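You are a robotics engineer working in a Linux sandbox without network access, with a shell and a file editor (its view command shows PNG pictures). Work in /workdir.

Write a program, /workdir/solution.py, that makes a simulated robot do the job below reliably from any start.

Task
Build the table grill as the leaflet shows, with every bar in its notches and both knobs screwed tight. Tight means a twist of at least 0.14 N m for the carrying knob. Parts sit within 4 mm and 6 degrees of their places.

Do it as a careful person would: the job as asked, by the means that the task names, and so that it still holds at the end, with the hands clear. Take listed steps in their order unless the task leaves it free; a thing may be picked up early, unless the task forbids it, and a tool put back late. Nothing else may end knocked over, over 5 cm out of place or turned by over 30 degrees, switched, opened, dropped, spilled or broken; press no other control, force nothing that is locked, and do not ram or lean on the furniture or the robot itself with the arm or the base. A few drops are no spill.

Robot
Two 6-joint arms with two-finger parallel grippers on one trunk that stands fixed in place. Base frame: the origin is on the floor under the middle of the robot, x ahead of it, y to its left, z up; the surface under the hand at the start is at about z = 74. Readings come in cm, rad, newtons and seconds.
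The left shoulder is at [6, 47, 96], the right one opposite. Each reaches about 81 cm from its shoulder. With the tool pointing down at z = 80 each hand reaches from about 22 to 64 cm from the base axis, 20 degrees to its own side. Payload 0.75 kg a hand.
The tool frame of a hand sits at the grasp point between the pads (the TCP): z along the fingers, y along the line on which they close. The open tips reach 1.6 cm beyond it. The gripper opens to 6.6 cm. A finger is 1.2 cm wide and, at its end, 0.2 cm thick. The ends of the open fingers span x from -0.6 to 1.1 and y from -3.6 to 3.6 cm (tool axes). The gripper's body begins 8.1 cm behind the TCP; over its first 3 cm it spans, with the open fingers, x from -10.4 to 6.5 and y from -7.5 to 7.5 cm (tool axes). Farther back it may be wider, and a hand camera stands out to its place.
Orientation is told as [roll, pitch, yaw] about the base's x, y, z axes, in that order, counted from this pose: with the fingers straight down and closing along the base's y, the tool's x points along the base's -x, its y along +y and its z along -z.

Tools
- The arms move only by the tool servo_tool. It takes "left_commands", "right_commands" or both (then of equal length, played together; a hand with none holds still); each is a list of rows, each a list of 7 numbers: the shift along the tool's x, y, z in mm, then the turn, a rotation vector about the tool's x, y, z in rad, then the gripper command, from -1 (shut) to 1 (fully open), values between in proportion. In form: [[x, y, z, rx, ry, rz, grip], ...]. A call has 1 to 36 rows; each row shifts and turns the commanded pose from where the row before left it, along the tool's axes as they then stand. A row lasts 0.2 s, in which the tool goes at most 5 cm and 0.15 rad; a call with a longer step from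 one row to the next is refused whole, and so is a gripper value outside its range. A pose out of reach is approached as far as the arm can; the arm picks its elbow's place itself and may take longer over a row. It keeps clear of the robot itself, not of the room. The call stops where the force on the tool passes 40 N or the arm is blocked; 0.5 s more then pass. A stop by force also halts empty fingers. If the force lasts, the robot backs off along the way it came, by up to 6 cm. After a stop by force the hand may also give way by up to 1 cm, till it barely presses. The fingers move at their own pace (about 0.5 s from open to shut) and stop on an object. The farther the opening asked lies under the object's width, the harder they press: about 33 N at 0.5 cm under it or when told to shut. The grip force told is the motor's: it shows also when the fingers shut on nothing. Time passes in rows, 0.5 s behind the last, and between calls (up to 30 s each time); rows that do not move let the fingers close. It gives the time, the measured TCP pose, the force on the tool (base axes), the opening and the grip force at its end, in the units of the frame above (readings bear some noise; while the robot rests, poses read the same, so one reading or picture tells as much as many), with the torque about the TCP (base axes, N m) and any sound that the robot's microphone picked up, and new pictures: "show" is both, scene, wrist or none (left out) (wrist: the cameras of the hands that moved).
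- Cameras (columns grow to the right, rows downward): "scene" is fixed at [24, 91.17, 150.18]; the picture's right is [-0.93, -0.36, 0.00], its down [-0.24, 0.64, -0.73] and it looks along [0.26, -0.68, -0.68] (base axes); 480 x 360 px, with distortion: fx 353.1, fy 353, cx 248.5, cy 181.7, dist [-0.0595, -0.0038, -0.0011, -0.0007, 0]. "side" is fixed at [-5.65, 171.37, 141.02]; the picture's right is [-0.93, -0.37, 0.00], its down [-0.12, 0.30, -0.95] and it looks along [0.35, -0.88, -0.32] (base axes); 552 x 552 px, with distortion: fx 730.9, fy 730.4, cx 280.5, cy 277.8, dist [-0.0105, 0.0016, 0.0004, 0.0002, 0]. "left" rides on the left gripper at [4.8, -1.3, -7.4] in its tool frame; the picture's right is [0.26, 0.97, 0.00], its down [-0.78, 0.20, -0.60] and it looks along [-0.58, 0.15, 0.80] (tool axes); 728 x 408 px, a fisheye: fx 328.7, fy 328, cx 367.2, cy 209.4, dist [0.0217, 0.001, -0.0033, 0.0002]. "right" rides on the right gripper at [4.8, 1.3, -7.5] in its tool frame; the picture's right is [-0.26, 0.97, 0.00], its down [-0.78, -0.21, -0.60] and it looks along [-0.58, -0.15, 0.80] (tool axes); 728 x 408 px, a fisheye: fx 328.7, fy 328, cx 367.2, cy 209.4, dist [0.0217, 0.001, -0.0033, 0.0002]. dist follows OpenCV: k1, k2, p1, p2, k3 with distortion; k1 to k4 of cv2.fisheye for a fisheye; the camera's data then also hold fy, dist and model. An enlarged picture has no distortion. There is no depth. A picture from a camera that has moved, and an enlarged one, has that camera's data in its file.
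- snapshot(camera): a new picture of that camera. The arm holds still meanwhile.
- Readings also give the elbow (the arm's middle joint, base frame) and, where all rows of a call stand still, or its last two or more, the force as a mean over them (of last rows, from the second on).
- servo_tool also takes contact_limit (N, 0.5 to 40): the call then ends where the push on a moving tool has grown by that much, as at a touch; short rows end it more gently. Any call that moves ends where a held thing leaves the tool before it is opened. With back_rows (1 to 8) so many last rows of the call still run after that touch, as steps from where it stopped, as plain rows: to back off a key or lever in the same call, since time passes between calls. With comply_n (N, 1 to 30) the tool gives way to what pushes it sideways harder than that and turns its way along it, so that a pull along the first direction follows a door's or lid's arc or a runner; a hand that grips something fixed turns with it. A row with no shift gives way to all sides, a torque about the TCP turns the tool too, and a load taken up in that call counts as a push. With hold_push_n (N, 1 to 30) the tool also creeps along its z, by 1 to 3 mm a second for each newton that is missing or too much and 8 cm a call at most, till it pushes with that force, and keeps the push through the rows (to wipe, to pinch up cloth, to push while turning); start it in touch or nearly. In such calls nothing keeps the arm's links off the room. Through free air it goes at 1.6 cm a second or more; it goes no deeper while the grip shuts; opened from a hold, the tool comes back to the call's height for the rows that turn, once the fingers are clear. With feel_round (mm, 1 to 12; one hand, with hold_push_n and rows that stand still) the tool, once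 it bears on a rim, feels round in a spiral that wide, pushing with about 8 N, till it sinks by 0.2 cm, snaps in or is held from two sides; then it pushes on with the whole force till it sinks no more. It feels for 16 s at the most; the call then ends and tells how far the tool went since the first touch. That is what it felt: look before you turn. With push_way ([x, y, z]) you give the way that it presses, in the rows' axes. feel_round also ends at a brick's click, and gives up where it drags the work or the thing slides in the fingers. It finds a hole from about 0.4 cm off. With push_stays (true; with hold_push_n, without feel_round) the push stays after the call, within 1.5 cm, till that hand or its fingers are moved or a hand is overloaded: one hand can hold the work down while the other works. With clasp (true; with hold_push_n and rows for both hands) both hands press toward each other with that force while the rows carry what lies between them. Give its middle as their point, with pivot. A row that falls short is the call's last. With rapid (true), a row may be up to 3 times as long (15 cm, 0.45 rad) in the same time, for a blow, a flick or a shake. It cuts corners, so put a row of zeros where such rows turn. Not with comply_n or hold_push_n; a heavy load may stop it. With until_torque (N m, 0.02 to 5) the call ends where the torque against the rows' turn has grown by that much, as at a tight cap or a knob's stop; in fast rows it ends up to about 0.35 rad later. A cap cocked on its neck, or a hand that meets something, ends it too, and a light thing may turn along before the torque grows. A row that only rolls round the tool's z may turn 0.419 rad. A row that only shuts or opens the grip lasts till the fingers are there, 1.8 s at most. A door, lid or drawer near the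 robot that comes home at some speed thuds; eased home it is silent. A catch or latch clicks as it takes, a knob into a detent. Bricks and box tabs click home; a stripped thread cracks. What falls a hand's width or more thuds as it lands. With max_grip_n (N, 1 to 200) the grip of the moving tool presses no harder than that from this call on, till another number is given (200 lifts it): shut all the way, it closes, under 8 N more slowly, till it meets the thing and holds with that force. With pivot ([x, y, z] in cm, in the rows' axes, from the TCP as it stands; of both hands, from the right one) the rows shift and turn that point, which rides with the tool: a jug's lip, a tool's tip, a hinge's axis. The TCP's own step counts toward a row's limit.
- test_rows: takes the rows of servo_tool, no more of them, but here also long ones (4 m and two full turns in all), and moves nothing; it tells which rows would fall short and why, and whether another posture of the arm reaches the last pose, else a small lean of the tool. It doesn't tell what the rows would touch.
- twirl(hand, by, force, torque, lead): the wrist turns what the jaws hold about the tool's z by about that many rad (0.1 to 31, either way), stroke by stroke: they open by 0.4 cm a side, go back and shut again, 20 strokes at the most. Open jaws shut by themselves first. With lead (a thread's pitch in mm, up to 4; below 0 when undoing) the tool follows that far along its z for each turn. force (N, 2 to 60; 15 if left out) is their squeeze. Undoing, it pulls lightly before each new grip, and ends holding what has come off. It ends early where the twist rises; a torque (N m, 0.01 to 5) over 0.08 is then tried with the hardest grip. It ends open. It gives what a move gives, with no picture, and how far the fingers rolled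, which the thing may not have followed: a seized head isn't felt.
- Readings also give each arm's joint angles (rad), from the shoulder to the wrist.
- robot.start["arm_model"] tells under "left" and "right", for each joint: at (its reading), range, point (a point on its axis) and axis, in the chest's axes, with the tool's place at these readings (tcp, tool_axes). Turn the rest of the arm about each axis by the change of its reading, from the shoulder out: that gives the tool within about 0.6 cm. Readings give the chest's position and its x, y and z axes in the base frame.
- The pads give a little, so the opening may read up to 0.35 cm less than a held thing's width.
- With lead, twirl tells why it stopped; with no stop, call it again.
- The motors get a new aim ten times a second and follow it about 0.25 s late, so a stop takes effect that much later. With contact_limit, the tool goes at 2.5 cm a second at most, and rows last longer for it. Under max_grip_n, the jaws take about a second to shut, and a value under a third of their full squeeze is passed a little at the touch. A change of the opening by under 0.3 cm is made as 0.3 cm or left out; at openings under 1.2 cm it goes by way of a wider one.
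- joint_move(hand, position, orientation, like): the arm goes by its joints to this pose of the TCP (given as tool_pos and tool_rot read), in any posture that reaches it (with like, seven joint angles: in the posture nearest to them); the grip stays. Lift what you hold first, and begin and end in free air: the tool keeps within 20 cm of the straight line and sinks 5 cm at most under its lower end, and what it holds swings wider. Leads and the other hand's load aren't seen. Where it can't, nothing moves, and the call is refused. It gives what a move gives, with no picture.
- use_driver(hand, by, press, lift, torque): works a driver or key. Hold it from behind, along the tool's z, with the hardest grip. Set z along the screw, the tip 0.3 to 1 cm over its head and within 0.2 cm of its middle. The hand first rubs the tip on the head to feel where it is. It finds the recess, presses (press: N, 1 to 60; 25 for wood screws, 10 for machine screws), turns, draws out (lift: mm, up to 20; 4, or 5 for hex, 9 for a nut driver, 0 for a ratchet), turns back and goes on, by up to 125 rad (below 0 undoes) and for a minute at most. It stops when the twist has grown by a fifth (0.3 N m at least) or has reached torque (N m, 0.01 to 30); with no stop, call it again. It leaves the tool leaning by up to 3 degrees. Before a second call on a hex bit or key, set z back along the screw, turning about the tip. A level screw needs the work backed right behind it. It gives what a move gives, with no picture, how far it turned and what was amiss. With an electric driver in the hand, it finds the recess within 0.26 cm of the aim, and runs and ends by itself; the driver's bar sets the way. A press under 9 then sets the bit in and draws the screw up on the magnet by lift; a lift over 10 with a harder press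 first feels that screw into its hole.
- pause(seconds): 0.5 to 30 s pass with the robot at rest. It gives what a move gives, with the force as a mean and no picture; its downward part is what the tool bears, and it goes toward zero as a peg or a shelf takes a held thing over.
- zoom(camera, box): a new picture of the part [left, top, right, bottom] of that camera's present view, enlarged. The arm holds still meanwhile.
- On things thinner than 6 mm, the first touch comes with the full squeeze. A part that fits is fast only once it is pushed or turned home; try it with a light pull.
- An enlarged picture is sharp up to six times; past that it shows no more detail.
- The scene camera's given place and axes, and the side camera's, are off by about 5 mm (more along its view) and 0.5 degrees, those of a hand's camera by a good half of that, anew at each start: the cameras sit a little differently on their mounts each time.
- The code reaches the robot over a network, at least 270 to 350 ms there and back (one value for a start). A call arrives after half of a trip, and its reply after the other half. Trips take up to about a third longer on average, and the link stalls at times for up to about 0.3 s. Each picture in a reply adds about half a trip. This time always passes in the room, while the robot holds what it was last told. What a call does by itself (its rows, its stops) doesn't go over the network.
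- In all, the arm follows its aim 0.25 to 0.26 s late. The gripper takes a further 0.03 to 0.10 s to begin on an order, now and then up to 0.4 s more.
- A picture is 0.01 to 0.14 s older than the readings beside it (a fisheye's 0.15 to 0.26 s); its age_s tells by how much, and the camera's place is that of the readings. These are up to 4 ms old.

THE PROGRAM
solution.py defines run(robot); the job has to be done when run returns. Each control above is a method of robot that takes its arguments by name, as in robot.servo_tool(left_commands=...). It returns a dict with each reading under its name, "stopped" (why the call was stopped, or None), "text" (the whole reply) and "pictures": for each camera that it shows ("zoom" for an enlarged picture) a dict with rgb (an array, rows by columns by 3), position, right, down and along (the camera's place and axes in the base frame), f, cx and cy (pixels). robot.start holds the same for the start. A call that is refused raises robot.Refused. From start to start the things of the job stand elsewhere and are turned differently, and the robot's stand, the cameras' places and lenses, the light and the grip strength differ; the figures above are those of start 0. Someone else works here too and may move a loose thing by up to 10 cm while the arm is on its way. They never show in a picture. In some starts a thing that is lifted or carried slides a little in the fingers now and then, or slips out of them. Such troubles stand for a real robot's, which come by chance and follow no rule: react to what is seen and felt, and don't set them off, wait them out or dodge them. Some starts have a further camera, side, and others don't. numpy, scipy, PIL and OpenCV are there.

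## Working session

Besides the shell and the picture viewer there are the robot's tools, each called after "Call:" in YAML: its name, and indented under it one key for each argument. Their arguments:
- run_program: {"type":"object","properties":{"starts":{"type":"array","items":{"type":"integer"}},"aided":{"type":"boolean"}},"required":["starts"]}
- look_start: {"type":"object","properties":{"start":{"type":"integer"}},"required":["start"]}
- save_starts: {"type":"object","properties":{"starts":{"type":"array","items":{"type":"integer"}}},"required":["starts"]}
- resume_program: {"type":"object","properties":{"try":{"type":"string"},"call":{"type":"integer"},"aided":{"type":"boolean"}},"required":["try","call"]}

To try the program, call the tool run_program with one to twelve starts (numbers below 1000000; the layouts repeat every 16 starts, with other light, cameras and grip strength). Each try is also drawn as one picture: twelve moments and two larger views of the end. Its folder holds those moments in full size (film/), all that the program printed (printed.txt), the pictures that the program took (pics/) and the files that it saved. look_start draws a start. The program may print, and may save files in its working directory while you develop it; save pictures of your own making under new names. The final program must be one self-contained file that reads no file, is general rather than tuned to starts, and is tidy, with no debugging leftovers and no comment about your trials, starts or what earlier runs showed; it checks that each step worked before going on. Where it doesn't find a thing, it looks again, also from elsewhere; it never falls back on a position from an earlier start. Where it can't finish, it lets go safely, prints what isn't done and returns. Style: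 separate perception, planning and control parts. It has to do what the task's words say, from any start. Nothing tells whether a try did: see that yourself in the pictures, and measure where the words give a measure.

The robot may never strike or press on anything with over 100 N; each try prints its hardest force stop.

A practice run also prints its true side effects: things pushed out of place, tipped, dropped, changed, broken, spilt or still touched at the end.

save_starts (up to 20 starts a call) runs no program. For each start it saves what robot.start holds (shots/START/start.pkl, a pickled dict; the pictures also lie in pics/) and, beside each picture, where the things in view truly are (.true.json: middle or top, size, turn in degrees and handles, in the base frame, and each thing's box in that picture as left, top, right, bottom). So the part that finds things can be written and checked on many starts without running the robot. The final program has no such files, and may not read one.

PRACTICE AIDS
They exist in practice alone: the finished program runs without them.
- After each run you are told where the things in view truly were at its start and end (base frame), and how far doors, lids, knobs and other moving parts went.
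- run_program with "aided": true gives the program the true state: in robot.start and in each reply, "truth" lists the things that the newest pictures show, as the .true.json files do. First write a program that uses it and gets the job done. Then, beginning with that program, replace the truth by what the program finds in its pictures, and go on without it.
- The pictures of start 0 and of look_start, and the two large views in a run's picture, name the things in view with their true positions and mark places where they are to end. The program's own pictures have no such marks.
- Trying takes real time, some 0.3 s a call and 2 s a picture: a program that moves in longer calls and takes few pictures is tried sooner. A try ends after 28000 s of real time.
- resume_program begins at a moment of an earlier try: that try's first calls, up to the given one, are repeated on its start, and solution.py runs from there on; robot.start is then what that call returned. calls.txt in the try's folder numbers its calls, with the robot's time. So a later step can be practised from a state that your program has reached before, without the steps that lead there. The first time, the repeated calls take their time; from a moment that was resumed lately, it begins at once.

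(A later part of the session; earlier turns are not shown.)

```bash
cd /workdir/dev; cat src/10_geometry.py src/20_models.py
```

```text
"""Builds the table grill with two arms and their hand cameras.

Perception finds the parts by their colours and then measures them by fitting the edges of
their models to the pictures.  Planning chooses where the firebox is to stand, the grips, the
viewpoints and the ways.  Control moves the soft arms against their friction.  The job, at the
end of the file, works through the leaflet and checks each step.

Lengths are in cm and angles in rad; a pose is a 4 x 4 matrix in the base frame.
"""
import itertools
import math
from dataclasses import dataclass, field
from functools import lru_cache

import cv2
import numpy as np
from scipy import ndimage
from scipy.optimize import linear_sum_assignment
from scipy.spatial.distance import cdist
from scipy.spatial.transform import Rotation

TABLE = 74.0
UP = np.array([0.0, 0.0, 1.0])
UPRIGHT = np.eye(4)


class Trouble(Exception):
    """A step did not go as planned; the text says how."""


# ======================================================================================
# Geometry
# ======================================================================================

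def unit(v):
    v = np.asarray(v, float)
    return v / (np.linalg.norm(v, axis=-1, keepdims=True) + 1e-12)


def rot(v):
    return cv2.Rodrigues(np.asarray(v, float))[0]


def rotvec(R):
    return Rotation.from_matrix(R).as_rotvec()


def about(axis, angle):
    """The rotation about coordinate axis 0, 1 or 2."""
    c, s = math.cos(angle), math.sin(angle)
    if axis == 2:
        return np.array([[c, -s, 0], [s, c, 0], [0, 0, 1.0]])
    if axis == 1:
        return np.array([[c, 0, s], [0, 1.0, 0], [-s, 0, c]])
    return np.array([[1.0, 0, 0], [0, c, -s], [0, s, c]])


def pose(R=None, p=(0, 0, 0)):
    T = np.eye(4)
    T[:3, 3] = p
    if R is not None:
        T[:3, :3] = R
    return T


def upright(x, y, yaw=0.0, z=TABLE):
    return pose(about(2, yaw), (x, y, z))


def yaw_of(T):
    return math.atan2(T[1, 0], T[0, 0])


def wrap(angle):
    return (angle + np.pi) % (2 * np.pi) - np.pi


def shifted(T, d):
    T = np.array(T)
    T[..., :3, 3] += d
    return T


def inv(T):
    return pose(T[:3, :3].T, -T[:3, :3].T @ T[:3, 3])


def apply(T, X):
    return np.asarray(X, float) @ T[:3, :3].T + T[:3, 3]


def twist(d):
    """The pose made of a shift d[:3] and a rotation vector d[3:]."""
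    return pose(rot(d[3:]), d[:3])


def untwist(T):
    return np.r_[T[:3, 3], rotvec(T[:3, :3])]


def adjoint(T):
    """Takes small twists from the frame T to the frame in which T is given."""
    R = T[:3, :3]
    return np.block([[R, np.cross(T[:3, 3], R.T).T], [np.zeros((3, 3)), R]])


def blend(A, B, t):
    return A @ twist(t * untwist(inv(A) @ B))


def pose_between(local, placed):
    """The pose on the table that takes two points of a thing to where they have got to."""
    (x0, y0, _), (x1, y1, _) = np.subtract(*local), np.subtract(*placed)
    R = about(2, math.atan2(y1, x1) - math.atan2(y0, x0))
    x, y, _ = np.mean(placed, 0) - R @ np.mean(local, 0)
    return pose(R, (x, y, TABLE))


def nearest_rotation(M):
    u, _, vt = np.linalg.svd(M)
    return u @ vt


class Solid:
    """A convex body between two matching polygons.

    Where the body is round, its facet edges show only on its silhouette: "mantle" marks the
    edges that join the polygons as such, "ends" those of the polygons themselves.
    """

    def __init__(self, a, b, smooth=None):
        self.a, self.b, self.smooth = np.asarray(a, float), np.asarray(b, float), smooth

    def moved(self, T):
        return Solid(apply(T, self.a), apply(T, self.b), self.smooth)

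    def edges(self):
        a, b = self.a, self.b
        on_ends = np.arange(3 * len(a)) < 2 * len(a)
        smooth = (on_ends & (self.smooth == "ends")) | (~on_ends & (self.smooth == "mantle"))
        return np.r_[a, b, a], np.r_[np.roll(a, -1, 0), np.roll(b, -1, 0), b], smooth

    def planes(self):
        a, b = self.a, self.b
        a1, b1 = np.roll(a, -1, 0), np.roll(b, -1, 0)
        n = unit(np.r_[np.cross(b1 - a, b - a1), [np.cross(a, a1).sum(0)], [np.cross(b, b1).sum(0)]])
        p = np.r_[(a + a1 + b + b1) / 4, [a.mean(0)], [b.mean(0)]]
        n *= np.sign(((p - (a.mean(0) + b.mean(0)) / 2) * n).sum(1))[:, None]
        return np.c_[n, -(n * p).sum(1)]


def prism(polygon, low, high, axis=2):
    polygon = np.asarray(polygon, float)
    return Solid(np.insert(polygon, axis, low, 1), np.insert(polygon, axis, high, 1))


def box(x0, x1, y0, y1, z0, z1):
    return prism([(x0, y0), (x1, y0), (x1, y1), (x0, y1)], z0, z1)


def cone(r0, r1, z0, z1, centre=(0, 0), n=20):
    angles = np.arange(n) * 2 * np.pi / n
    circle = np.c_[np.cos(angles), np.sin(angles)]
    return Solid(np.insert(centre + r0 * circle, 2, z0, 1), np.insert(centre + r1 * circle, 2, z1, 1), "mantle")


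def lathe(profile, centre=(0, 0), n=20):
    """The ring that a convex (radius, height) profile sweeps."""
    r, z = np.transpose(profile)
    cuts = [np.c_[centre[0] + r * np.cos(a), centre[1] + r * np.sin(a), z] for a in np.linspace(0, 2 * np.pi, n + 1)]
    return [Solid(a, b, "ends") for a, b in zip(cuts, cuts[1:])]


def socket(x, y, half_x, half_y, wall, z0, z1, lead, lead_depth):
    """Four walls round a rectangular opening with a chamfered lead-in."""
    def cut(centre, half, s):
        return [(centre + s * half, z0), (centre + s * (half + wall), z0), (centre + s * (half + wall), z1),
                (centre + s * (half + lead), z1), (centre + s * half, z1 - lead_depth)]
    return [solid for s in (-1, 1) for solid in (
        prism(cut(x, half_x, s), y - half_y - wall, y + half_y + wall, 1),
        prism(cut(y, half_y, s), x - half_x - wall, x + half_x + wall, 0))]


def mirrored(polygon):
    return [(-x, z) for x, z in polygon]


class Body:
    """A union of convex solids that points and rays can be tested against."""

    def __init__(self, solids):
        self.solids = solids
        planes = [solid.planes() for solid in solids]
        self.planes = np.concatenate(planes).astype("f4")
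        self.first = np.cumsum([0] + [len(p) for p in planes[:-1]])
        self.corners = np.concatenate([np.r_[solid.a, solid.b] for solid in solids])
        self.low, self.high = self.corners.min(0), self.corners.max(0)
        self.boxes = np.float32([[f(np.r_[solid.a, solid.b], 0) for solid in solids] for f in (np.min, np.max)])
        self.centre, self.radius = (self.low + self.high) / 2, np.linalg.norm(self.high - self.low) / 2

    def distance(self, X):
        """A lower bound of the points' distances, below zero inside."""
        X = X.astype("f4")
        heights = np.maximum.reduceat(X @ self.planes[:, :3].T + self.planes[:, 3], self.first, 1)
        beyond = sum(np.square(x[:, None] - np.clip(x[:, None], low, high)) for x, low, high in zip(X.T, *self.boxes.swapaxes(1, 2)))
        return np.where(heights > 0, np.maximum(heights, np.sqrt(beyond)), heights).min(1)

    def hides(self, eye, X, grow=0.0):
        """Which of the points this body, grown a little, hides from the eye."""
        rays = X - eye
        along = np.clip(rays @ (self.centre - eye) / (rays * rays).sum(1), 0, 1)
        hidden = np.linalg.norm(eye + along[:, None] * rays - self.centre, axis=1) < self.radius + 2 * grow
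        if hidden.any():
            start = (self.planes[:, :3] @ eye + self.planes[:, 3] - grow).astype("f4")
            slope = rays[hidden].astype("f4") @ self.planes[:, :3].T
            with np.errstate(divide="ignore", invalid="ignore"):
                t = -start / slope
            enter = np.maximum.reduceat(np.where(slope < 0, t, 0), self.first, 1)
            leave = np.minimum.reduceat(np.where(slope >= 0, t, 1), self.first, 1)
            hidden[hidden] = (np.maximum(enter, 0) < np.minimum(leave, 1)).any(1)
        return hidden


class Shape(Body):
    """A body with sample points along the edges of its surface."""

    def __init__(self, solids, step=0.4, wanted=None):
        super().__init__(solids)
        A, B, smooth = (np.concatenate(part) for part in zip(*(solid.edges() for solid in solids)))
        length = np.linalg.norm(B - A, axis=1)
        count = np.where(length > 0.15, np.maximum(1, np.round(length / step)), 0).astype(int)
        edge = np.repeat(np.arange(len(A)), count)
        X = A[edge] + np.concatenate([(np.arange(n) + 0.5) / n for n in count if n])[:, None] * (B - A)[edge]
        D = unit(B - A)[edge]
        # A small ring of probes round a sample tells a true edge from a seam between two solids.
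        u = unit(np.cross(D, [0.31, 0.53, 0.79]))
        ring = np.stack([np.cos(a) * u + np.sin(a) * np.cross(D, u) for a in np.arange(48) * np.pi / 24 + 0.013])
        inside = np.stack([self.distance(X + 0.01 * probe) < 0 for probe in ring])
        filled = inside.sum(0)
        keep = ((filled > 0) & (filled < 46) & (np.abs(filled - 24) > 2)) | (smooth[edge] & (filled < 30))
        keep &= np.isin(np.arange(len(X)), np.unique(np.c_[X, np.abs(D)].round(2), axis=0, return_index=True)[1])
        if wanted:
            keep &= wanted(X)
        self.points, self.directions, self.smooth = X[keep], D[keep], smooth[edge][keep]
        self.normals = unit(-(ring * inside[:, :, None]).sum(0))[keep]
        self.spacing = (length / np.maximum(count, 1))[edge][keep]

    def visible(self, eye):
        """The indices of the edge samples that show from the eye."""
        X = self.points + 0.004 * self.normals
        rays = unit(X - eye)
        across = np.linalg.norm(np.cross(rays, self.directions), axis=1)
        sharp = ~self.smooth | (np.abs((rays * self.normals).sum(1)) < 0.16 * across)
        index = np.flatnonzero(sharp & (across > 0.17))
        return index[~self.hides(eye, X[index])]


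# ======================================================================================
# Models of the things.  Each stands upright on its origin with its length along x; the
# firebox has its grease ring toward -y.
# ======================================================================================

def plate(polygons, thickness):
    return [prism(polygon, -thickness / 2, thickness / 2, 1) for polygon in polygons]


def firebox_solids():
    solids = [box(-11.4, 11.4, -7, 7, 2.0, 2.4), cone(2.07, 2.07, 2.0, 2.4, (0, -9.1))]
    solids += socket(0, 0, 11.1, 6.7, 0.3, 2.4, 4.2, 0.08, 0.13)
    solids += socket(0, 8.14, 10.05, 0.18, 0.3, 2.0, 4.6, 0.14, 0.24)
    solids += lathe([(1.67, 2.4), (2.07, 2.4), (2.07, 3.4), (1.82, 3.4), (1.67, 3.25)], (0, -9.1))
    for x in (-7.2, 0, 7.2):
        solids += socket(x, 0, 2.67, 5.57, 0.315, 2.4, 3.0, 0.15, 0.22)
    for s in (-1, 1):
        solids += socket(s * 12.05, 0, 0.25, 6.55, 0.3, 2.0, 5.0, 0.15, 0.25)
        solids += [box(s * 6.2, s * 6.8, *rest) for rest in (
            (-7.78, -7.0, 2.0, 6.6), (-10.18, -6.82, 6.6, 7.18), (-10.18, -9.68, 7.18, 8.18), (-7.32, -6.82, 7.18, 8.18))]
        solids += [box(s * 9.7, s * 11.1, t * 5.4, t * 6.8, 0, 2.0) for t in (-1, 1)]
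    return solids


def brick_solids():
    return [box(-5.5, 5.5, -2.6, 2.6, 0, 2.6)]


def cup_solids():
    return [cone(1.48, 1.6, 0, 0.12), cone(1.6, 1.6, 0.12, 0.45)] + lathe([(1.32, 0.45), (1.6, 0.45), (1.6, 3.2), (1.32, 3.2)])


def gutter_solids():
    floor = [box(*sides, 0, 0.12) for s in (-1, 1) for sides in ((s * 0.6, s * 10, -1.1, 1.1), (-1, 1, s * 0.6, s * 1.1))]
    drain = lathe([(0.4, 0), (0.9, 0), (0.9, 0.12), (0.4, 0.12)], n=12)
    return floor + drain + socket(0, 0, 9.85, 0.95, 0.15, 0.12, 1.7, 0.001, 0.01)


def frame_solids():
    ear = [(5.06, 6.5), (6.5, 6.5), (6.5, 7.5), (5.18, 7.5), (5.06, 7.3)]
    return plate([[(-6.5, 0.3), (-6.2, 0), (6.2, 0), (6.5, 0.3), (6.5, 6.5), (-6.5, 6.5)], ear, mirrored(ear),
                  [(-4.54, 6.5), (4.54, 6.5), (4.54, 7.3), (4.42, 7.5), (-4.42, 7.5), (-4.54, 7.3)],
                  [(-2.6, 7.5), (2.6, 7.5), (0.9, 9.2), (-0.9, 9.2)]], 0.4) + [
        cone(0.7, 0.7, 9.1, 9.6), cone(0.29, 0.29, 9.6, 10.8)]


def bearer_solids():
    foot = [(12.44, 0), (13.1, 0), (13.1, 0.8), (12.31, 0.8), (12.31, 0.15)]
    end = [(9, 1.6), (13.1, 1.6), (13.1, 2.4), (9.8, 2.4)]
    teeth = [[(x - 1.8, 1.6), (x + 1.8, 1.6), (x + 1, 2.4), (x - 1, 2.4)] for x in (-7.2, -3.6, 0, 3.6, 7.2)]
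    return plate([[(-13.1, 0.8), (13.1, 0.8), (13.1, 1.6), (-13.1, 1.6)], foot, mirrored(foot), end, mirrored(end),
                  [(-11.66, 0), (11.66, 0), (11.79, 0.15), (11.79, 0.8), (-11.79, 0.8), (-11.79, 0.15)]] + teeth, 0.4)


def bar_solids():
    slope = [(0, 0.3), (0.9, 1.2), (0.69, 1.29), (0, 0.6)]
    lip = [(0.9, 1.2), (0.9, 1.9), (0.69, 1.9), (0.69, 1.29)]
    leg = [(0, 0), (0.7, 0), (0.7, 1.05), (0, 0.35)]
    return ([prism(p, -7.5, 7.5, 0) for p in (slope, mirrored(slope), lip, mirrored(lip))]
            + [prism(p, s * 5.2, s * 5.67, 0) for p in (leg, mirrored(leg)) for s in (-1, 1)])


def back_plate_solids():
    half = [(9.7, 0), (10, 0.3), (10, 8.84), (8.34, 10.5)]
    return plate([half + mirrored(half)[::-1]], 0.26)


def knob_solids():
    return [cone(1.09, 1.09, 0, 1.8), cone(1.5, 1.5, 1.8, 3.23), cone(1.5, 1.1, 3.23, 3.63)]


def rack_solids():
    """The wooden rack; its plates stand across it, along x."""
    walls = [2.1, 0.3, -0.3, -4.0, -4.6, -8.35, -8.85, -12.35, -12.85, -16.4, -16.8, -18.75]
    return [box(-4.5, 4.5, -19.4, 2.1, 0, 0.5)] + [box(-2.8, 2.8, a, b, 0.5, 2.37) for a, b in zip(walls[::2], walls[1::2])]


def leaflet_solids():
    """The leaflet on its stand; it faces -y."""
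    return [prism([(-0.4, 0), (15.4, 26.2), (18, 0)], -21, 21, 0)]


MODELS = {"firebox": firebox_solids, "brick": brick_solids, "cup": cup_solids, "gutter": gutter_solids,
          "frame": frame_solids, "bearer": bearer_solids, "bar": bar_solids, "back plate": back_plate_solids,
          "knob": knob_solids, "rack": rack_solids, "leaflet": leaflet_solids}


@lru_cache(None)
def shape_of(kind):
    return Shape(MODELS[kind](), {"firebox": 0.6, "leaflet": 1.0}.get(kind, 0.3))


PLATES, ROUND = ("frame", "bearer", "back plate"), ("cup", "knob")
RACK_SLOTS = [(kind, upright(0, y, z=1.0)) for kind, y in (
    ("frame", 0), ("frame", -4.3), ("bearer", -8.6), ("bearer", -12.6), ("back plate", -16.6))]

# How a part may lie when it has fallen.
FALLEN = {kind: [pose(about(0, angle), (0, 0, height)) for angle, height in ways] for kind, ways in {
    "brick": [(np.pi / 2, 2.6)], "cup": [(np.pi / 2, 1.6)], "gutter": [(np.pi / 2, 1.1), (np.pi, 1.7)],
    "frame": [(1.52, 0.2)], "bearer": [(np.pi / 2, 0.2)], "bar": [(1.4, 0.69), (np.pi, 1.9)],
    "back plate": [(np.pi / 2, 0.13)], "knob": [(1.35, 1.07)]}.items()}

# The leaflet's steps in their order: the kind of part and its seats in the firebox's frame.
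STEPS = [
    ("brick", [upright(x, 0, np.pi / 2, 2.4) for x in (-7.2, 0, 7.2)]),
    ("cup", [upright(0, -9.1, 0, 2.4)]),
    ("gutter", [upright(0, -8.5, 0, 7.2)]),
    ("frame", [upright(x, 0, np.pi / 2, 2.4) for x in (-12.05, 12.05)]),
    ("bearer", [upright(0, y, 0, 8.1) for y in (4.8, -4.8)]),
    ("bar", [upright(x, 0, np.pi / 2, 9.4) for x in (-9, -5.4, -1.8, 1.8, 5.4, 9)]),
    ("back plate", [upright(0, 8.14, 0, 2.4)]),
    ("knob", [upright(x, 0, 0, 12.0) for x in (-12.05, 12.05)]),
]


@dataclass(eq=False)
class Thing:
    """Something on the table; the firebox or the rack may be its carrier, and it may be in a seat."""
    kind: str
    T: np.ndarray
    carrier: "Thing" = None
    seat: np.ndarray = None

    @property
    def shape(self):
        return shape_of(self.kind)

    @property
    def middle(self):
        return apply(self.T, self.shape.centre)


# ======================================================================================
# Model of the robot.  An arm's joints are waist, shoulder, elbow, forearm roll, wrist bend
# and wrist roll.
# ======================================================================================

SHOULDERS = {"left": np.array([6.0, 47.0, 96.0]), "right": np.array([6.0, -47.0, 96.0])}
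UPPER_ARM, FOREARM, HAND = np.array([6.0, 0.0, 30.0]), 30.0, 20.0
JOINT_LOW = np.array([-2.6, -1.5, 0.52, -2.0, 0.2, -2.85])
JOINT_HIGH = np.array([2.6, 1.15, 2.9, 2.0, 2.1, 2.85])
FINGERS_DOWN = np.diag([-1.0, 1.0, -1.0])
WIDE_OPEN = 6.6
FINGERTIP = np.array([0.4, 0.0, 1.55])
STAND = Body([box(-30, 18.5, -75, 75, 0, 83.5), box(-30, 2, -14, 14, 0, 170)]
             + [cone(11, 11, 83, 102, shoulder[:2], 8) for shoulder in SHOULDERS.values()])


def joint_frames(side, q):
    """The points and axes of the six joints, and the pose of the tool."""
    waist = about(2, q[0])
    fore = waist @ about(1, q[1] + q[2])
    rolled = fore @ about(2, q[3])
    R = rolled @ about(1, q[4]) @ about(2, q[5])
    shoulder = SHOULDERS[side]
    elbow = shoulder + waist @ about(1, q[1]) @ UPPER_ARM
    wrist = elbow + FOREARM * fore[:, 2]
    return (np.array([shoulder, shoulder, elbow, elbow, wrist, wrist]),
            np.array([UP, waist[:, 1], waist[:, 1], fore[:, 2], rolled[:, 1], R[:, 2]]),
            pose(R, wrist + HAND * R[:, 2]))


def tool_pose(side, q):
    return joint_frames(side, q)[2]


def joints_for(side, T):
    """The elbow-up joint angles for tool poses, or for the nearest ones where they lie too far."""
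    x, y, z = np.moveaxis(T[..., :3, 3] - HAND * T[..., :3, 2] - SHOULDERS[side], -1, 0)
    upper, crank = math.hypot(UPPER_ARM[0], UPPER_ARM[2]), math.atan2(UPPER_ARM[0], UPPER_ARM[2])
    bend = np.arccos(np.clip((x * x + y * y + z * z - upper ** 2 - FOREARM ** 2) / (2 * upper * FOREARM), -1, 1))
    waist = np.arctan2(y, x)
    lean = np.arctan2(np.hypot(x, y), z) - np.arctan2(FOREARM * np.sin(bend), upper + FOREARM * np.cos(bend))
    cos, sin, pitch = np.cos(waist)[..., None], np.sin(waist)[..., None], (lean + bend)[..., None]
    outward, sideways = cos * T[..., 0, :3] + sin * T[..., 1, :3], cos * T[..., 1, :3] - sin * T[..., 0, :3]
    across = np.cos(pitch) * outward - np.sin(pitch) * T[..., 2, :3]
    along = np.sin(pitch) * outward + np.cos(pitch) * T[..., 2, :3]
    return np.stack([waist, lean - crank, bend + crank, np.arctan2(sideways[..., 2], across[..., 2]),
                     np.arccos(np.clip(along[..., 2], -1, 1)), np.arctan2(along[..., 1], -along[..., 0])], -1)


def joint_room(q):
    """How far postures keep from the nearest joint limit."""
    return np.minimum(q - JOINT_LOW, JOINT_HIGH - q).min(-1)


def gravity_torques(side, q):
    """The arm's own weight at its joints, in N m."""
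    points, axes, T = joint_frames(side, q)
    weights = [(8.0, 1, (points[1] + 2 * points[2]) / 3), (7.0, 3, 0.4 * points[2] + 0.6 * points[4]),
               (8.0, 5, apply(T, (0.0, 0.0, -12.0)))]
    torques = np.zeros(6)
    for weight, last, at in weights:
        lever = (at - points)[:last + 1] / 100
        torques[:last + 1] += weight * (lever[:, 0] * axes[:last + 1, 1] - lever[:, 1] * axes[:last + 1, 0])
    return torques


def finger_solids(gap, whole=True):
    """Both fingers in the tool's frame: their tapering ends and, if whole, their roots."""
    def slab(outline, s, inner, outer):
        return Solid(*[[(x, s * (gap / 2 + 0.1 * (1.55 - z) + depth(z)), z) for x, z in outline] for depth in (inner, outer)])
    solids = []
    for s in (-1, 1):
        solids.append(slab([(-0.11, 1.55), (0.9, 1.55), (1.78, -3), (-1.74, -3)], s, lambda z: 0, lambda z: 0.67 - 0.33 * z))
        if whole:
            solids += [slab(outline, s, lambda z: 0, lambda z: 1.9) for outline in (
                [(1.78, -3), (2.3, -5.5), (-2.8, -5.5), (-1.74, -3)],
                [(2.1, -4.3), (3.0, -5.1), (3.2, -5.9), (2.6, -6.9), (2.6, -8.5), (-2.2, -8.5), (-3.0, -5.9)])]
        else:
            solids.append(slab([(0.29, -0.25), (0.83, -3), (-0.7, -3)], s, lambda z: -0.012, lambda z: 0.05))
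    return solids


@lru_cache(None)
def fingers(gap):
    return Body(finger_solids(gap))


@lru_cache(None)
def hand_balls(gap):
    """Balls (x, y, z, radius) that cover the hand, fine at the fingertips."""
    balls = [(0, y, -10.6, 2.5) for y in (-5, -2.5, 0, 2.5, 5)] + [(0, 0, z, 4.0) for z in (-13.5, -17, -21)]
    balls += [(x, y, -8.9, 0.9) for x in (-0.9, 0.9) for y in (-6.5, -5.2, -3.9, 3.9, 5.2, 6.5)] + [(-5.5, 0, -12.5, 2.5)]
    balls += [(5.2, y, -8.6, 1.5) for y in (-1.3, 1.3)] + [(-9.4, y, -12.4, 2.6) for y in (-1.0, 1.0)]
    for s in (-1, 1):
        for z in (1.45, 1.1, 0.7, 0.2, -0.4, -1.1, -1.9, -2.8, -4.0, -5.5, -7.2):
            radius = min(0.33 - 0.165 * z, 1.22 + 0.05 * z)
            low, high = max(0.45 + 0.36 * (z - 2.5), -3.0) - 0.2 + radius, min(1.2 - 0.19 * z + 0.8 * (z < -5), 3.2) - radius
            for x in np.linspace(low, high, max(2, round((high - low) / max(radius, 0.3)))):
                balls.append((x, s * (gap / 2 + 0.1 * (1.55 - z) + radius), z, radius))
    return np.array(balls)


def arm_balls(side, q, gap):
    """Balls that cover the forearm and the hand."""
    points, _, T = joint_frames(side, q)
    hand = hand_balls(round(gap, 1))
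    forearm = points[2] + np.linspace(0, 0.85, 6)[:, None] * (points[4] - points[2])
    return np.r_[np.c_[forearm, np.full(6, 4.0)], np.c_[apply(T, hand[:, :3]), hand[:, 3]]]
```

```bash
cd /workdir/dev; cat src/30_measure.py src/45_gauge.py src/55_views.py
```

```text
# ======================================================================================
# Perception: pictures, and measuring a pose by fitting a model's edges to them
# ======================================================================================

class View:
    """A picture from a hand camera, with its lens, its pose T and what stands in its way."""

    def __init__(self, picture, side, read, gap, balls):
        self.rgb = picture["rgb"]
        self.side, self.read, self.gap, self.balls = side, read, round(gap, 1), balls
        self.size = np.array(self.rgb.shape[1::-1])
        self.lens = picture.get("dist") if picture.get("model") == "fisheye" else None
        self.focal = np.array([picture["f"], picture.get("fy", picture["f"])])
        self.centre = np.array([picture["cx"], picture["cy"]]) + (0.0 if self.lens is None else 0.5)
        self.T = self.mount = np.eye(4)
        self.tone = cv2.GaussianBlur(8 * np.sqrt(self.rgb.astype("f4") + 4), (0, 0), 0.8)
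        rng = np.random.default_rng(0)
        spots = rng.uniform(0.2 * self.size, 0.8 * self.size, (400, 2))
        self.noise = max(0.08, float(np.median(self.profiles(spots, unit(rng.normal(size=(400, 2))), 3, 3.0))))

    @property
    def eye(self):
        return self.T[:3, 3]

    def distortion(self, angle):
        return 1 + sum(k * angle ** (2 * i + 2) for i, k in enumerate(self.lens))

    def pixels(self, X):
        C = (X - self.eye) @ self.T[:3, :3]
        if self.lens is None:
            return C[..., :2] / np.maximum(C[..., 2:], 1e-3) * self.focal + self.centre
        radius = np.hypot(C[..., 0], C[..., 1]) + 1e-9
        angle = np.minimum(np.arctan2(radius, C[..., 2]), 1.5)
        return C[..., :2] * (angle * self.distortion(angle) / radius)[..., None] * self.focal + self.centre

    def rays(self, pixels):
        xy = (pixels - self.centre) / self.focal
        if self.lens is not None:
            radius = np.linalg.norm(xy, axis=1) + 1e-9
            angle = np.minimum(radius / self.distortion(radius / self.distortion(radius)), 1.5)
            xy = xy * (np.tan(angle) / radius)[:, None]
        return unit(np.c_[xy, np.ones(len(xy))]) @ self.T[:3, :3].T

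    def frames(self, pixels, margin=4):
        inside = ((pixels > margin) & (pixels < self.size - 1 - margin)).all(-1)
        return inside if self.lens is None else inside & (np.linalg.norm(pixels - self.centre, axis=-1) < 345)

    def shows(self, X, others=()):
        """Which points lie in the picture and behind neither the robot nor one of the other things."""
        shown = self.frames(self.pixels(X))
        shown[shown] = in_sight(X[shown], self.T @ inv(self.mount), self.mount, self.gap, self.balls, others)
        return shown

    def profiles(self, pixels, normals, reach, length):
        """The strength of an edge across each pixel's normal, at the offsets -reach to reach."""
        tangents = np.c_[-normals[:, 1], normals[:, 0]] * np.reshape(length, (-1, 1))
        across = np.arange(-reach - 1, reach + 2)[None, :, None] * normals[:, None]
        total = 0
        for along in (-1, -0.5, 0, 0.5, 1):
            at = ((pixels + along * tangents)[:, None] + across).astype("f4")
            total = total + cv2.remap(self.tone, at, None, cv2.INTER_LINEAR, borderMode=cv2.BORDER_REPLICATE)
        slope = (total[:, 2:] - total[:, :-2]) / 10
        grey = slope.mean(2)
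        return np.sqrt(grey ** 2 + ((slope - grey[..., None]) ** 2).sum(2))


def in_sight(X, tool, mount, gap, balls, others):
    """Which points a hand's camera sees past its own fingers, the other arm's balls and the other things."""
    eye = (tool @ mount)[:3, 3]
    seen = np.ones(len(X), bool)
    bodies = [(fingers(gap), tool, 0.1)] if gap >= 0 else []
    for body, T, grow in bodies + [(thing.shape, thing.T, 0.04) for thing in others]:
        back = inv(T)
        seen[seen] = ~body.hides(apply(back, eye), apply(back, X[seen]), grow)
    if len(balls):
        rays, centres = X[seen] - eye, balls[:, :3] - eye
        square, dots = (rays * rays).sum(1)[:, None], rays @ centres.T
        along = np.clip(dots / square, 0, 1)
        seen[seen] = ((centres * centres).sum(1) - 2 * along * dots + along ** 2 * square > (balls[:, 3] + 0.1) ** 2).all(1)
    return seen


class Outline:
    """The edge samples of a shape that show in one view, and how they move with the shape."""

    def __init__(self, view, shape, T, others, most=700):
        index = shape.visible(apply(inv(T), view.eye))
        index = index[view.shows(apply(T, shape.points[index]), others)]
        if len(index) > most:
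            index = np.random.default_rng(0).choice(index, most, replace=False)
        self.view, self.points = view, shape.points[index]
        self.steps = shape.directions[index] * shape.spacing[index, None]
        self.put(T)

    def __len__(self):
        return len(self.points)

    def put(self, T):
        X = apply(T, self.points)
        self.pixels = self.view.pixels(X)
        tangents = (self.view.pixels(X + 0.02 * self.steps @ T[:3, :3].T) - self.pixels) / 0.02
        self.length = np.linalg.norm(tangents, axis=1)
        self.normals = unit(np.c_[tangents[:, 1], -tangents[:, 0]])
        shift = np.stack([((self.view.pixels(X + 0.01 * axis) - self.pixels) * self.normals).sum(1) / 0.01
                          for axis in T[:3, :3].T], 1)
        self.jacobian = np.c_[shift, np.cross(self.points, shift)]
        self.weight = np.minimum(1, self.length / 4)

    def profiles(self, reach):
        return self.view.profiles(self.pixels, self.normals, reach, np.clip(self.length / 2, 1, 5))

    def nearest_edges(self, spread):
        """For each sample the offset in pixels of the best edge near by, and its weight."""
        reach = int(3 * spread) + 2
        strength = self.profiles(reach)
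        before, here, after = strength[:, :-2], strength[:, 1:-1], strength[:, 2:]
        offset = np.arange(1 - reach, reach) + np.clip(
            0.5 * (before - after) / np.minimum(before - 2 * here + after, -1e-6), -0.5, 0.5)
        clear = np.maximum(here / self.view.noise - 2, 0)
        clear /= clear + 3
        score = np.where((here >= before) & (here > after), clear * np.exp(-0.5 * (offset / spread) ** 2), 0)
        best = np.arange(len(score)), score.argmax(1)
        return offset[best], np.where(score[best] > 1e-3, clear[best], 0) * self.weight


@dataclass
class Fit:
    """A measured pose, the share of the model's edges found there, and the covariance of its twist."""
    T: np.ndarray
    share: float = 0.0
    count: int = 0
    covariance: np.ndarray = field(default_factory=lambda: np.eye(6))

    def error_at(self, points):
        """The largest standard error among these points of the model."""
        slopes = [np.c_[np.eye(3), np.cross(np.eye(3), point).T] for point in points]
        return max(math.sqrt(np.trace(J @ self.covariance @ J.T)) for J in slopes)


def freedom(shift, turn, frame=None):
    """How a pose may be off: a column for each standard error, given in a frame of the model."""
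    spread = np.diag(np.r_[np.broadcast_to(shift, 3), np.broadcast_to(turn, 3)])
    return spread if frame is None else adjoint(frame) @ spread


def search_edges(outlines, T0, free, rng):
    """Anneals toward the pose whose outline lies on the most edges; returns it in standard errors."""
    z, width = np.zeros(free.shape[1]), 1.0
    while True:
        for outline in outlines:
            outline.put(T0 @ twist(free @ z))
        tables, blurs = [], []
        for outline in outlines:
            J = outline.jacobian @ free
            spread = width * math.sqrt((J * J).sum(1).mean())
            blur = max(0.8, spread / 4)
            reach = int(min(90, 3 * spread + 6 * blur))
            strength = outline.profiles(reach)
            strength = cv2.GaussianBlur(strength / (strength + 1.0 + 3 * outline.view.noise), (0, 1), blur)
            strength -= 0.7 * cv2.GaussianBlur(strength, (0, 1), 6 * blur)
            some = rng.permutation(len(J))[:300]
            tables.append((J[some].astype("f4"), (strength * outline.weight[:, None])[some] * len(J) / len(some), reach))
            blurs.append(blur)
        mean, covariance = np.zeros(len(z)), np.eye(len(z)) * width ** 2
        for _ in range(3):
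            trials = rng.multivariate_normal(mean, covariance, 900)
            score = -0.002 * sum(map(len, outlines)) * ((z + trials) ** 2).sum(1)
            for J, strength, reach in tables:
                column = np.clip(np.rint(trials.astype("f4") @ J.T).astype(int) + reach, 0, 2 * reach)
                score += strength[np.arange(len(J)), column].sum(1)
            best = trials[np.argsort(-score)[:30]]
            mean, covariance = best.mean(0), 1.5 * np.cov(best.T) + 1e-4 * width ** 2 * np.eye(len(z))
        z, width = z + mean, width * 0.45
        if max(blurs) < 1.3:
            return z


def fit(shape, T0, free, views, others=(), tries=2):
    """Measures a shape's pose near T0.  With no tries it only settles on the nearest edges."""
    def outlines_at(T):
        return [outline for outline in (Outline(view, shape, T, others) for view in views) if len(outline) > 5]

    best, first, rng = Fit(T0), outlines_at(T0), np.random.default_rng(0)
    for attempt in range(tries + 1 if first else 0):
        z = search_edges(first, T0, free, rng) if attempt else np.zeros(free.shape[1])
        outlines = outlines_at(T0 @ twist(free @ z)) if attempt else first
        if not outlines:
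            continue
        for spread in (3.0, 2.0, 1.4, 1.0, 1.0):
            for outline in outlines:
                outline.put(T0 @ twist(free @ z))
            offset, weight = (np.concatenate(part) for part in zip(*(o.nearest_edges(spread) for o in outlines)))
            J, step = np.concatenate([outline.jacobian for outline in outlines]) @ free, np.zeros(len(z))
            for scale in (1.0, 0.7, 0.5, 0.5):
                robust = weight / (1 + ((offset - J @ step) / (scale * spread)) ** 2) ** 2 / spread ** 2
                information = J.T @ (J * robust[:, None]) + np.eye(len(z))
                step = np.linalg.solve(information, J.T @ (robust * offset) - z)
            z = z + step
        expected = np.concatenate([outline.weight for outline in outlines])
        share = np.minimum(2 * weight, expected) @ np.exp(-0.5 * (offset / 0.8) ** 2) / expected.sum()
        if share > best.share:
            best = Fit(T0 @ twist(free @ z), share, len(offset), free @ np.linalg.inv(information) @ free.T)
    return best


# ======================================================================================
# Perception: where the arms and their cameras truly are
# ======================================================================================

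class Calibration:
    """The errors of one arm: joint offsets, sag under its own weight, and the camera's mount."""
    SPREAD = np.r_[0.02, 0.008, 0.01, 0.03, 0.035, 0.05, [0.0015, 0.003, 0.008, 0.008], [0.04] * 3, [0.003] * 3]

    def __init__(self, side, mount):
        self.side, self.measured_mount, self.errors = side, mount, np.zeros(len(self.SPREAD))

    @property
    def mount(self):
        return self.measured_mount @ twist(self.errors[10:])

    def offsets(self, q):
        return self.errors[:6] + np.r_[0, self.errors[6:10], 0] * gravity_torques(self.side, q)

    def camera(self, read):
        return tool_pose(self.side, read + self.offsets(read)) @ self.mount

    def place(self, view):
        view.T, view.mount = self.camera(view.read), self.mount
        return view

    def measure_mount(self, views):
        """Finds the camera's place on the hand from the fingers in its pictures."""
        found = []
        for view in views:
            ends = Shape(finger_solids(view.gap, whole=False), 0.12, lambda X: X[:, 2] > (-2.6 + 2.0 * (X[:, 0] > 1.2)))
            gap, balls, view.gap, view.balls = view.gap, view.balls, -1, ()
            seen = fit(ends, view.T @ inv(self.mount), freedom(0.3, 0.005, self.mount), [view])
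            view.gap, view.balls = gap, balls
            found.append((seen.share, untwist(inv(self.mount) @ inv(seen.T) @ view.T)))
        top = max(share for share, _ in found)
        if top > 0.4:
            self.measured_mount = self.mount @ twist(np.median([d for share, d in found if share > 0.8 * top], axis=0))


def calibrate(calibrations, sightings):
    """Fits both arms' errors to sightings (view, fit) of the resting firebox; returns its pose."""
    relative = [inv(view.T) @ seen.T for view, seen in sightings]
    floors = [freedom(0.04, 0.0015, inv(T)) for T in relative]
    weights = [np.linalg.inv(np.linalg.cholesky(2 * seen.covariance + floor @ floor.T))
               for (_, seen), floor in zip(sightings, floors)]
    start = sightings[0][1].T
    spread = np.r_[Calibration.SPREAD, Calibration.SPREAD, 10, 10, 1]

    def misfits(z):
        errors = z * spread
        calibrations["left"].errors, calibrations["right"].errors = np.split(errors[:-3], 2)
        T = upright(start[0, 3] + errors[-3], start[1, 3] + errors[-2], yaw_of(start) + errors[-1])
        return T, np.array([W @ untwist(inv(T) @ calibrations[view.side].camera(view.read) @ Z)
                            for (view, _), Z, W in zip(sightings, relative, weights)])

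    z = np.zeros(len(spread))
    for scale in (1000, 30, 8, 5):
        misfit = misfits(z)[1]
        J = np.stack([(misfits(z + 1e-4 * step)[1] - misfit).ravel() / 1e-4 for step in np.eye(len(z))], 1)
        robust = np.repeat(1 / (1 + (misfit ** 2).sum(1) / scale ** 2), 6)
        z = z - np.linalg.solve(J.T @ (J * robust[:, None]) + np.eye(len(z)), J.T @ (robust * misfit.ravel()) + z)
    return misfits(z)[0]


# ======================================================================================
# Perception: the firebox, and a part against the grill
# ======================================================================================

def sight_firebox(view, poses, slack):
    """The firebox in a view that is not yet calibrated, near one of the poses and either way round."""
    guesses = [T @ upright(0, 0, flip, 0) for T in poses for flip in (0, np.pi)]
    return max((fit(shape_of("firebox"), T, np.c_[freedom([slack, slack, 0.4], [0.02, 0.02, 0.05 * slack]),
                                                  freedom(0.15, 0.015, inv(T) @ view.T)], [view]) for T in guesses),
               key=lambda seen: seen.share)


def agreeing(sightings):
    """The sightings of the firebox that agree with most others on which side is its front."""
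    fronts = np.array([seen.T[:3, 1] * seen.share for _, seen in sightings])
    lead = fronts[(fronts @ fronts.sum(0)).argmax()]
    return [sighting for sighting, front in zip(sightings, fronts) if front @ lead > 0]


def hold_freedom(hold, slack=1.0):
    """A held part lies between the pads, but may have slid along them and swung."""
    return freedom([0.25 * slack, 0.1, 0.25 * slack], [0.02, 0.04 * slack, 0.015], inv(hold) @ pose(None, FINGERTIP))


def misplacement(part, T):
    """How far a part is from a pose: at its middle, in height at its worst corner, and in angle."""
    D = inv(T) @ part.T
    if part.kind in ROUND or D[0, 0] < 0:
        D = D @ upright(0, 0, -yaw_of(D) if part.kind in ROUND else np.pi, 0)
    corners, centre = part.shape.corners, part.shape.centre
    return (np.linalg.norm(apply(D, centre) - centre), np.abs((apply(D, corners) - corners)[:, 2]).max(),
            np.linalg.norm(rotvec(D[:3, :3])))


class Gauge:
    """Measures against the grill as built so far, so that the errors of the arms cancel."""

    def __init__(self, bench):
        self.bench, self.built, self.grill = bench, [], shape_of("firebox")

    def anchor(self, view, part, slack=0.2):
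        """The firebox as one view shows it; the part only stands in the way."""
        firebox = self.bench.firebox
        built = [(thing, id(thing.seat)) for thing in self.bench.but(part) if thing.seat is not None]
        if built != self.built:
            self.built, self.grill = built, Shape(firebox.shape.solids + [
                solid.moved(inv(firebox.T) @ thing.T) for thing, _ in built for solid in thing.shape.solids], 0.6)
        T = laid_down(firebox.T, UPRIGHT)
        free = np.c_[freedom([slack, slack, 0.1], [0.003, 0.003, slack / 20]), freedom(0.05, 0.004, inv(T) @ view.T)]
        return fit(self.grill, T, free, [view], self.bench.but(firebox, *[thing for thing, _ in built]))

    def displaced(self, views):
        """The seated parts that these views show out of their seats, or not at all."""
        firebox, found = self.bench.firebox, []
        for view in views:
            view.T = firebox.T @ inv(self.anchor(view, None, 0.4).T) @ view.T
        for part in [thing for thing in self.bench.things if thing.seat is not None]:
            seen = fit(part.shape, part.T, freedom(0.2, 0.03, pose(None, part.shape.centre)), views, self.bench.but(part))
            middle, height, angle = misplacement(Thing(part.kind, seen.T), firebox.T @ part.seat)
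            if seen.count > 100 and (seen.share < 0.3 or middle > 0.36 or height > 0.4 or angle > 0.095):
                found.append(part)
        return found

    def measure(self, part, free, near, far):
        """Fits a part in the far camera's view and then in the near one's, both set right by the grill."""
        anchors = [self.anchor(view, part) for view in (near, far)]
        if anchors[0].share > 0.3:
            self.bench.move(self.bench.firebox, anchors[0].T)
        far.T = self.bench.firebox.T @ inv(anchors[1].T) @ far.T
        best, floor = Fit(part.T), freedom(0.04, 0.003, pose(None, part.shape.centre))
        for view, anchor in zip((far, near), anchors[::-1]):
            seen = fit(part.shape, best.T, free, [view], self.bench.but(part))
            if anchor.share > 0.3 and seen.share > 0.35 and seen.count > 15:
                best, free = seen, np.linalg.cholesky(9 * seen.covariance + floor @ floor.T)
        return best


def information(thing, side, q, mount, gap, balls, others):
    """What the edges that a hand's camera would see of a thing tell about its pose."""
    tool, shape = tool_pose(side, q), thing.shape
    camera = inv(thing.T) @ tool @ mount
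    index = shape.visible(camera[:3, 3])
    x, y, z = apply(inv(camera), shape.points[index]).T
    index = index[(np.abs(x) < 1.2 * z) & (np.abs(y) < 0.6 * z)]
    index = index[in_sight(apply(thing.T, shape.points[index]), tool, mount, gap, balls, others)]
    rays = shape.points[index] - camera[:3, 3]
    normals = unit(np.cross(rays, shape.directions[index])) / np.linalg.norm(rays, axis=1, keepdims=True)
    J = np.c_[normals, np.cross(shape.points[index], normals)] / 0.008
    return J.T @ J


def viewpoints(side, mount, target, obstacles):
    """Free postures from which a hand's camera looks at a point."""
    for azimuth, elevation, distance in itertools.product(np.arange(0, 6.2, 0.35), (0.25, 0.5, 0.75, 1.05), (22, 30)):
        eye = target + distance * bearing(azimuth, elevation)
        if np.linalg.norm(eye - SHOULDERS[side]) < 70:
            natural = sorted(aimed(side, mount, eye, target, 16), key=lambda q: abs(q[3]) + abs(q[5]))
            yield from itertools.islice((q for q in natural[:4] if obstacles.clearance(arm_balls(side, q, WIDE_OPEN)) > 2.5), 1)


def best_viewpoint(watcher, worker, part, bench, obstacles):
    """The posture from which one arm best measures the part that the other holds over the grill."""
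    balls, things = arm_balls(worker.side, worker.q, worker.gap), bench.but(part)
    known = np.diag([10.0] * 3 + [400.0] * 3) + 0.3 * information(
        part, worker.side, worker.q, worker.calibration.mount, round(worker.gap, 1), (), things)
    corners = list(itertools.product(*np.c_[part.shape.low, part.shape.high]))
    marks = apply(bench.firebox.T, bench.firebox.shape.points[::12])
    mount = watcher.calibration.mount

    def doubt(q):
        total = known + information(part, watcher.side, q, mount, WIDE_OPEN, balls, things)
        shown = in_sight(marks, tool_pose(watcher.side, q), mount, WIDE_OPEN, balls, [part]).mean()
        return Fit(part.T, covariance=np.linalg.inv(total)).error_at(corners) / (0.2 + shown) * (1 + sweep(watcher.q, q) / 200)

    postures = list(viewpoints(watcher.side, mount, part.middle - UP, obstacles))
    if obstacles.clearance(arm_balls(watcher.side, watcher.q, WIDE_OPEN)) > 2.0:
        postures.append(watcher.q)
    if not postures:
        raise Trouble(f"there is no place from which to watch the {part.kind}")
    return min(postures, key=doubt)


def window(arm, part):
    """The part of an arm's picture that shows a part and enough of the grill round it."""
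    x, y, z = apply(inv(arm.T @ arm.calibration.mount) @ part.T, part.shape.corners).T
    radius = np.hypot(x, y) + 1e-6
    pixels = np.c_[x, y] * (arm.focal * np.arctan2(radius, z) / radius)[:, None] + arm.picture_size / 2
    middle = (pixels.min(0) + pixels.max(0)) / 2
    half = np.minimum(np.maximum(np.ptp(pixels, axis=0) / 2 + 25, 140), arm.picture_size / 2)
    middle = np.clip(middle, half, arm.picture_size - half)
    return np.r_[middle - half, middle + half]


def lookout(side, T, obstacles):
    """The posture from which the open hand looks at what it is going to grip at T."""
    for back, up in ((8, 3), (8, 6), (10, 0), (4, 6), (12, 6), (4, 3)):
        q = joints_for(side, shifted(T, up * UP - back * T[:3, 2]))
        if joint_room(q) > 0.02 and obstacles.clearance(arm_balls(side, q, WIDE_OPEN)) > 1.0:
            return q
    raise Trouble("there is no room to look before gripping")
```

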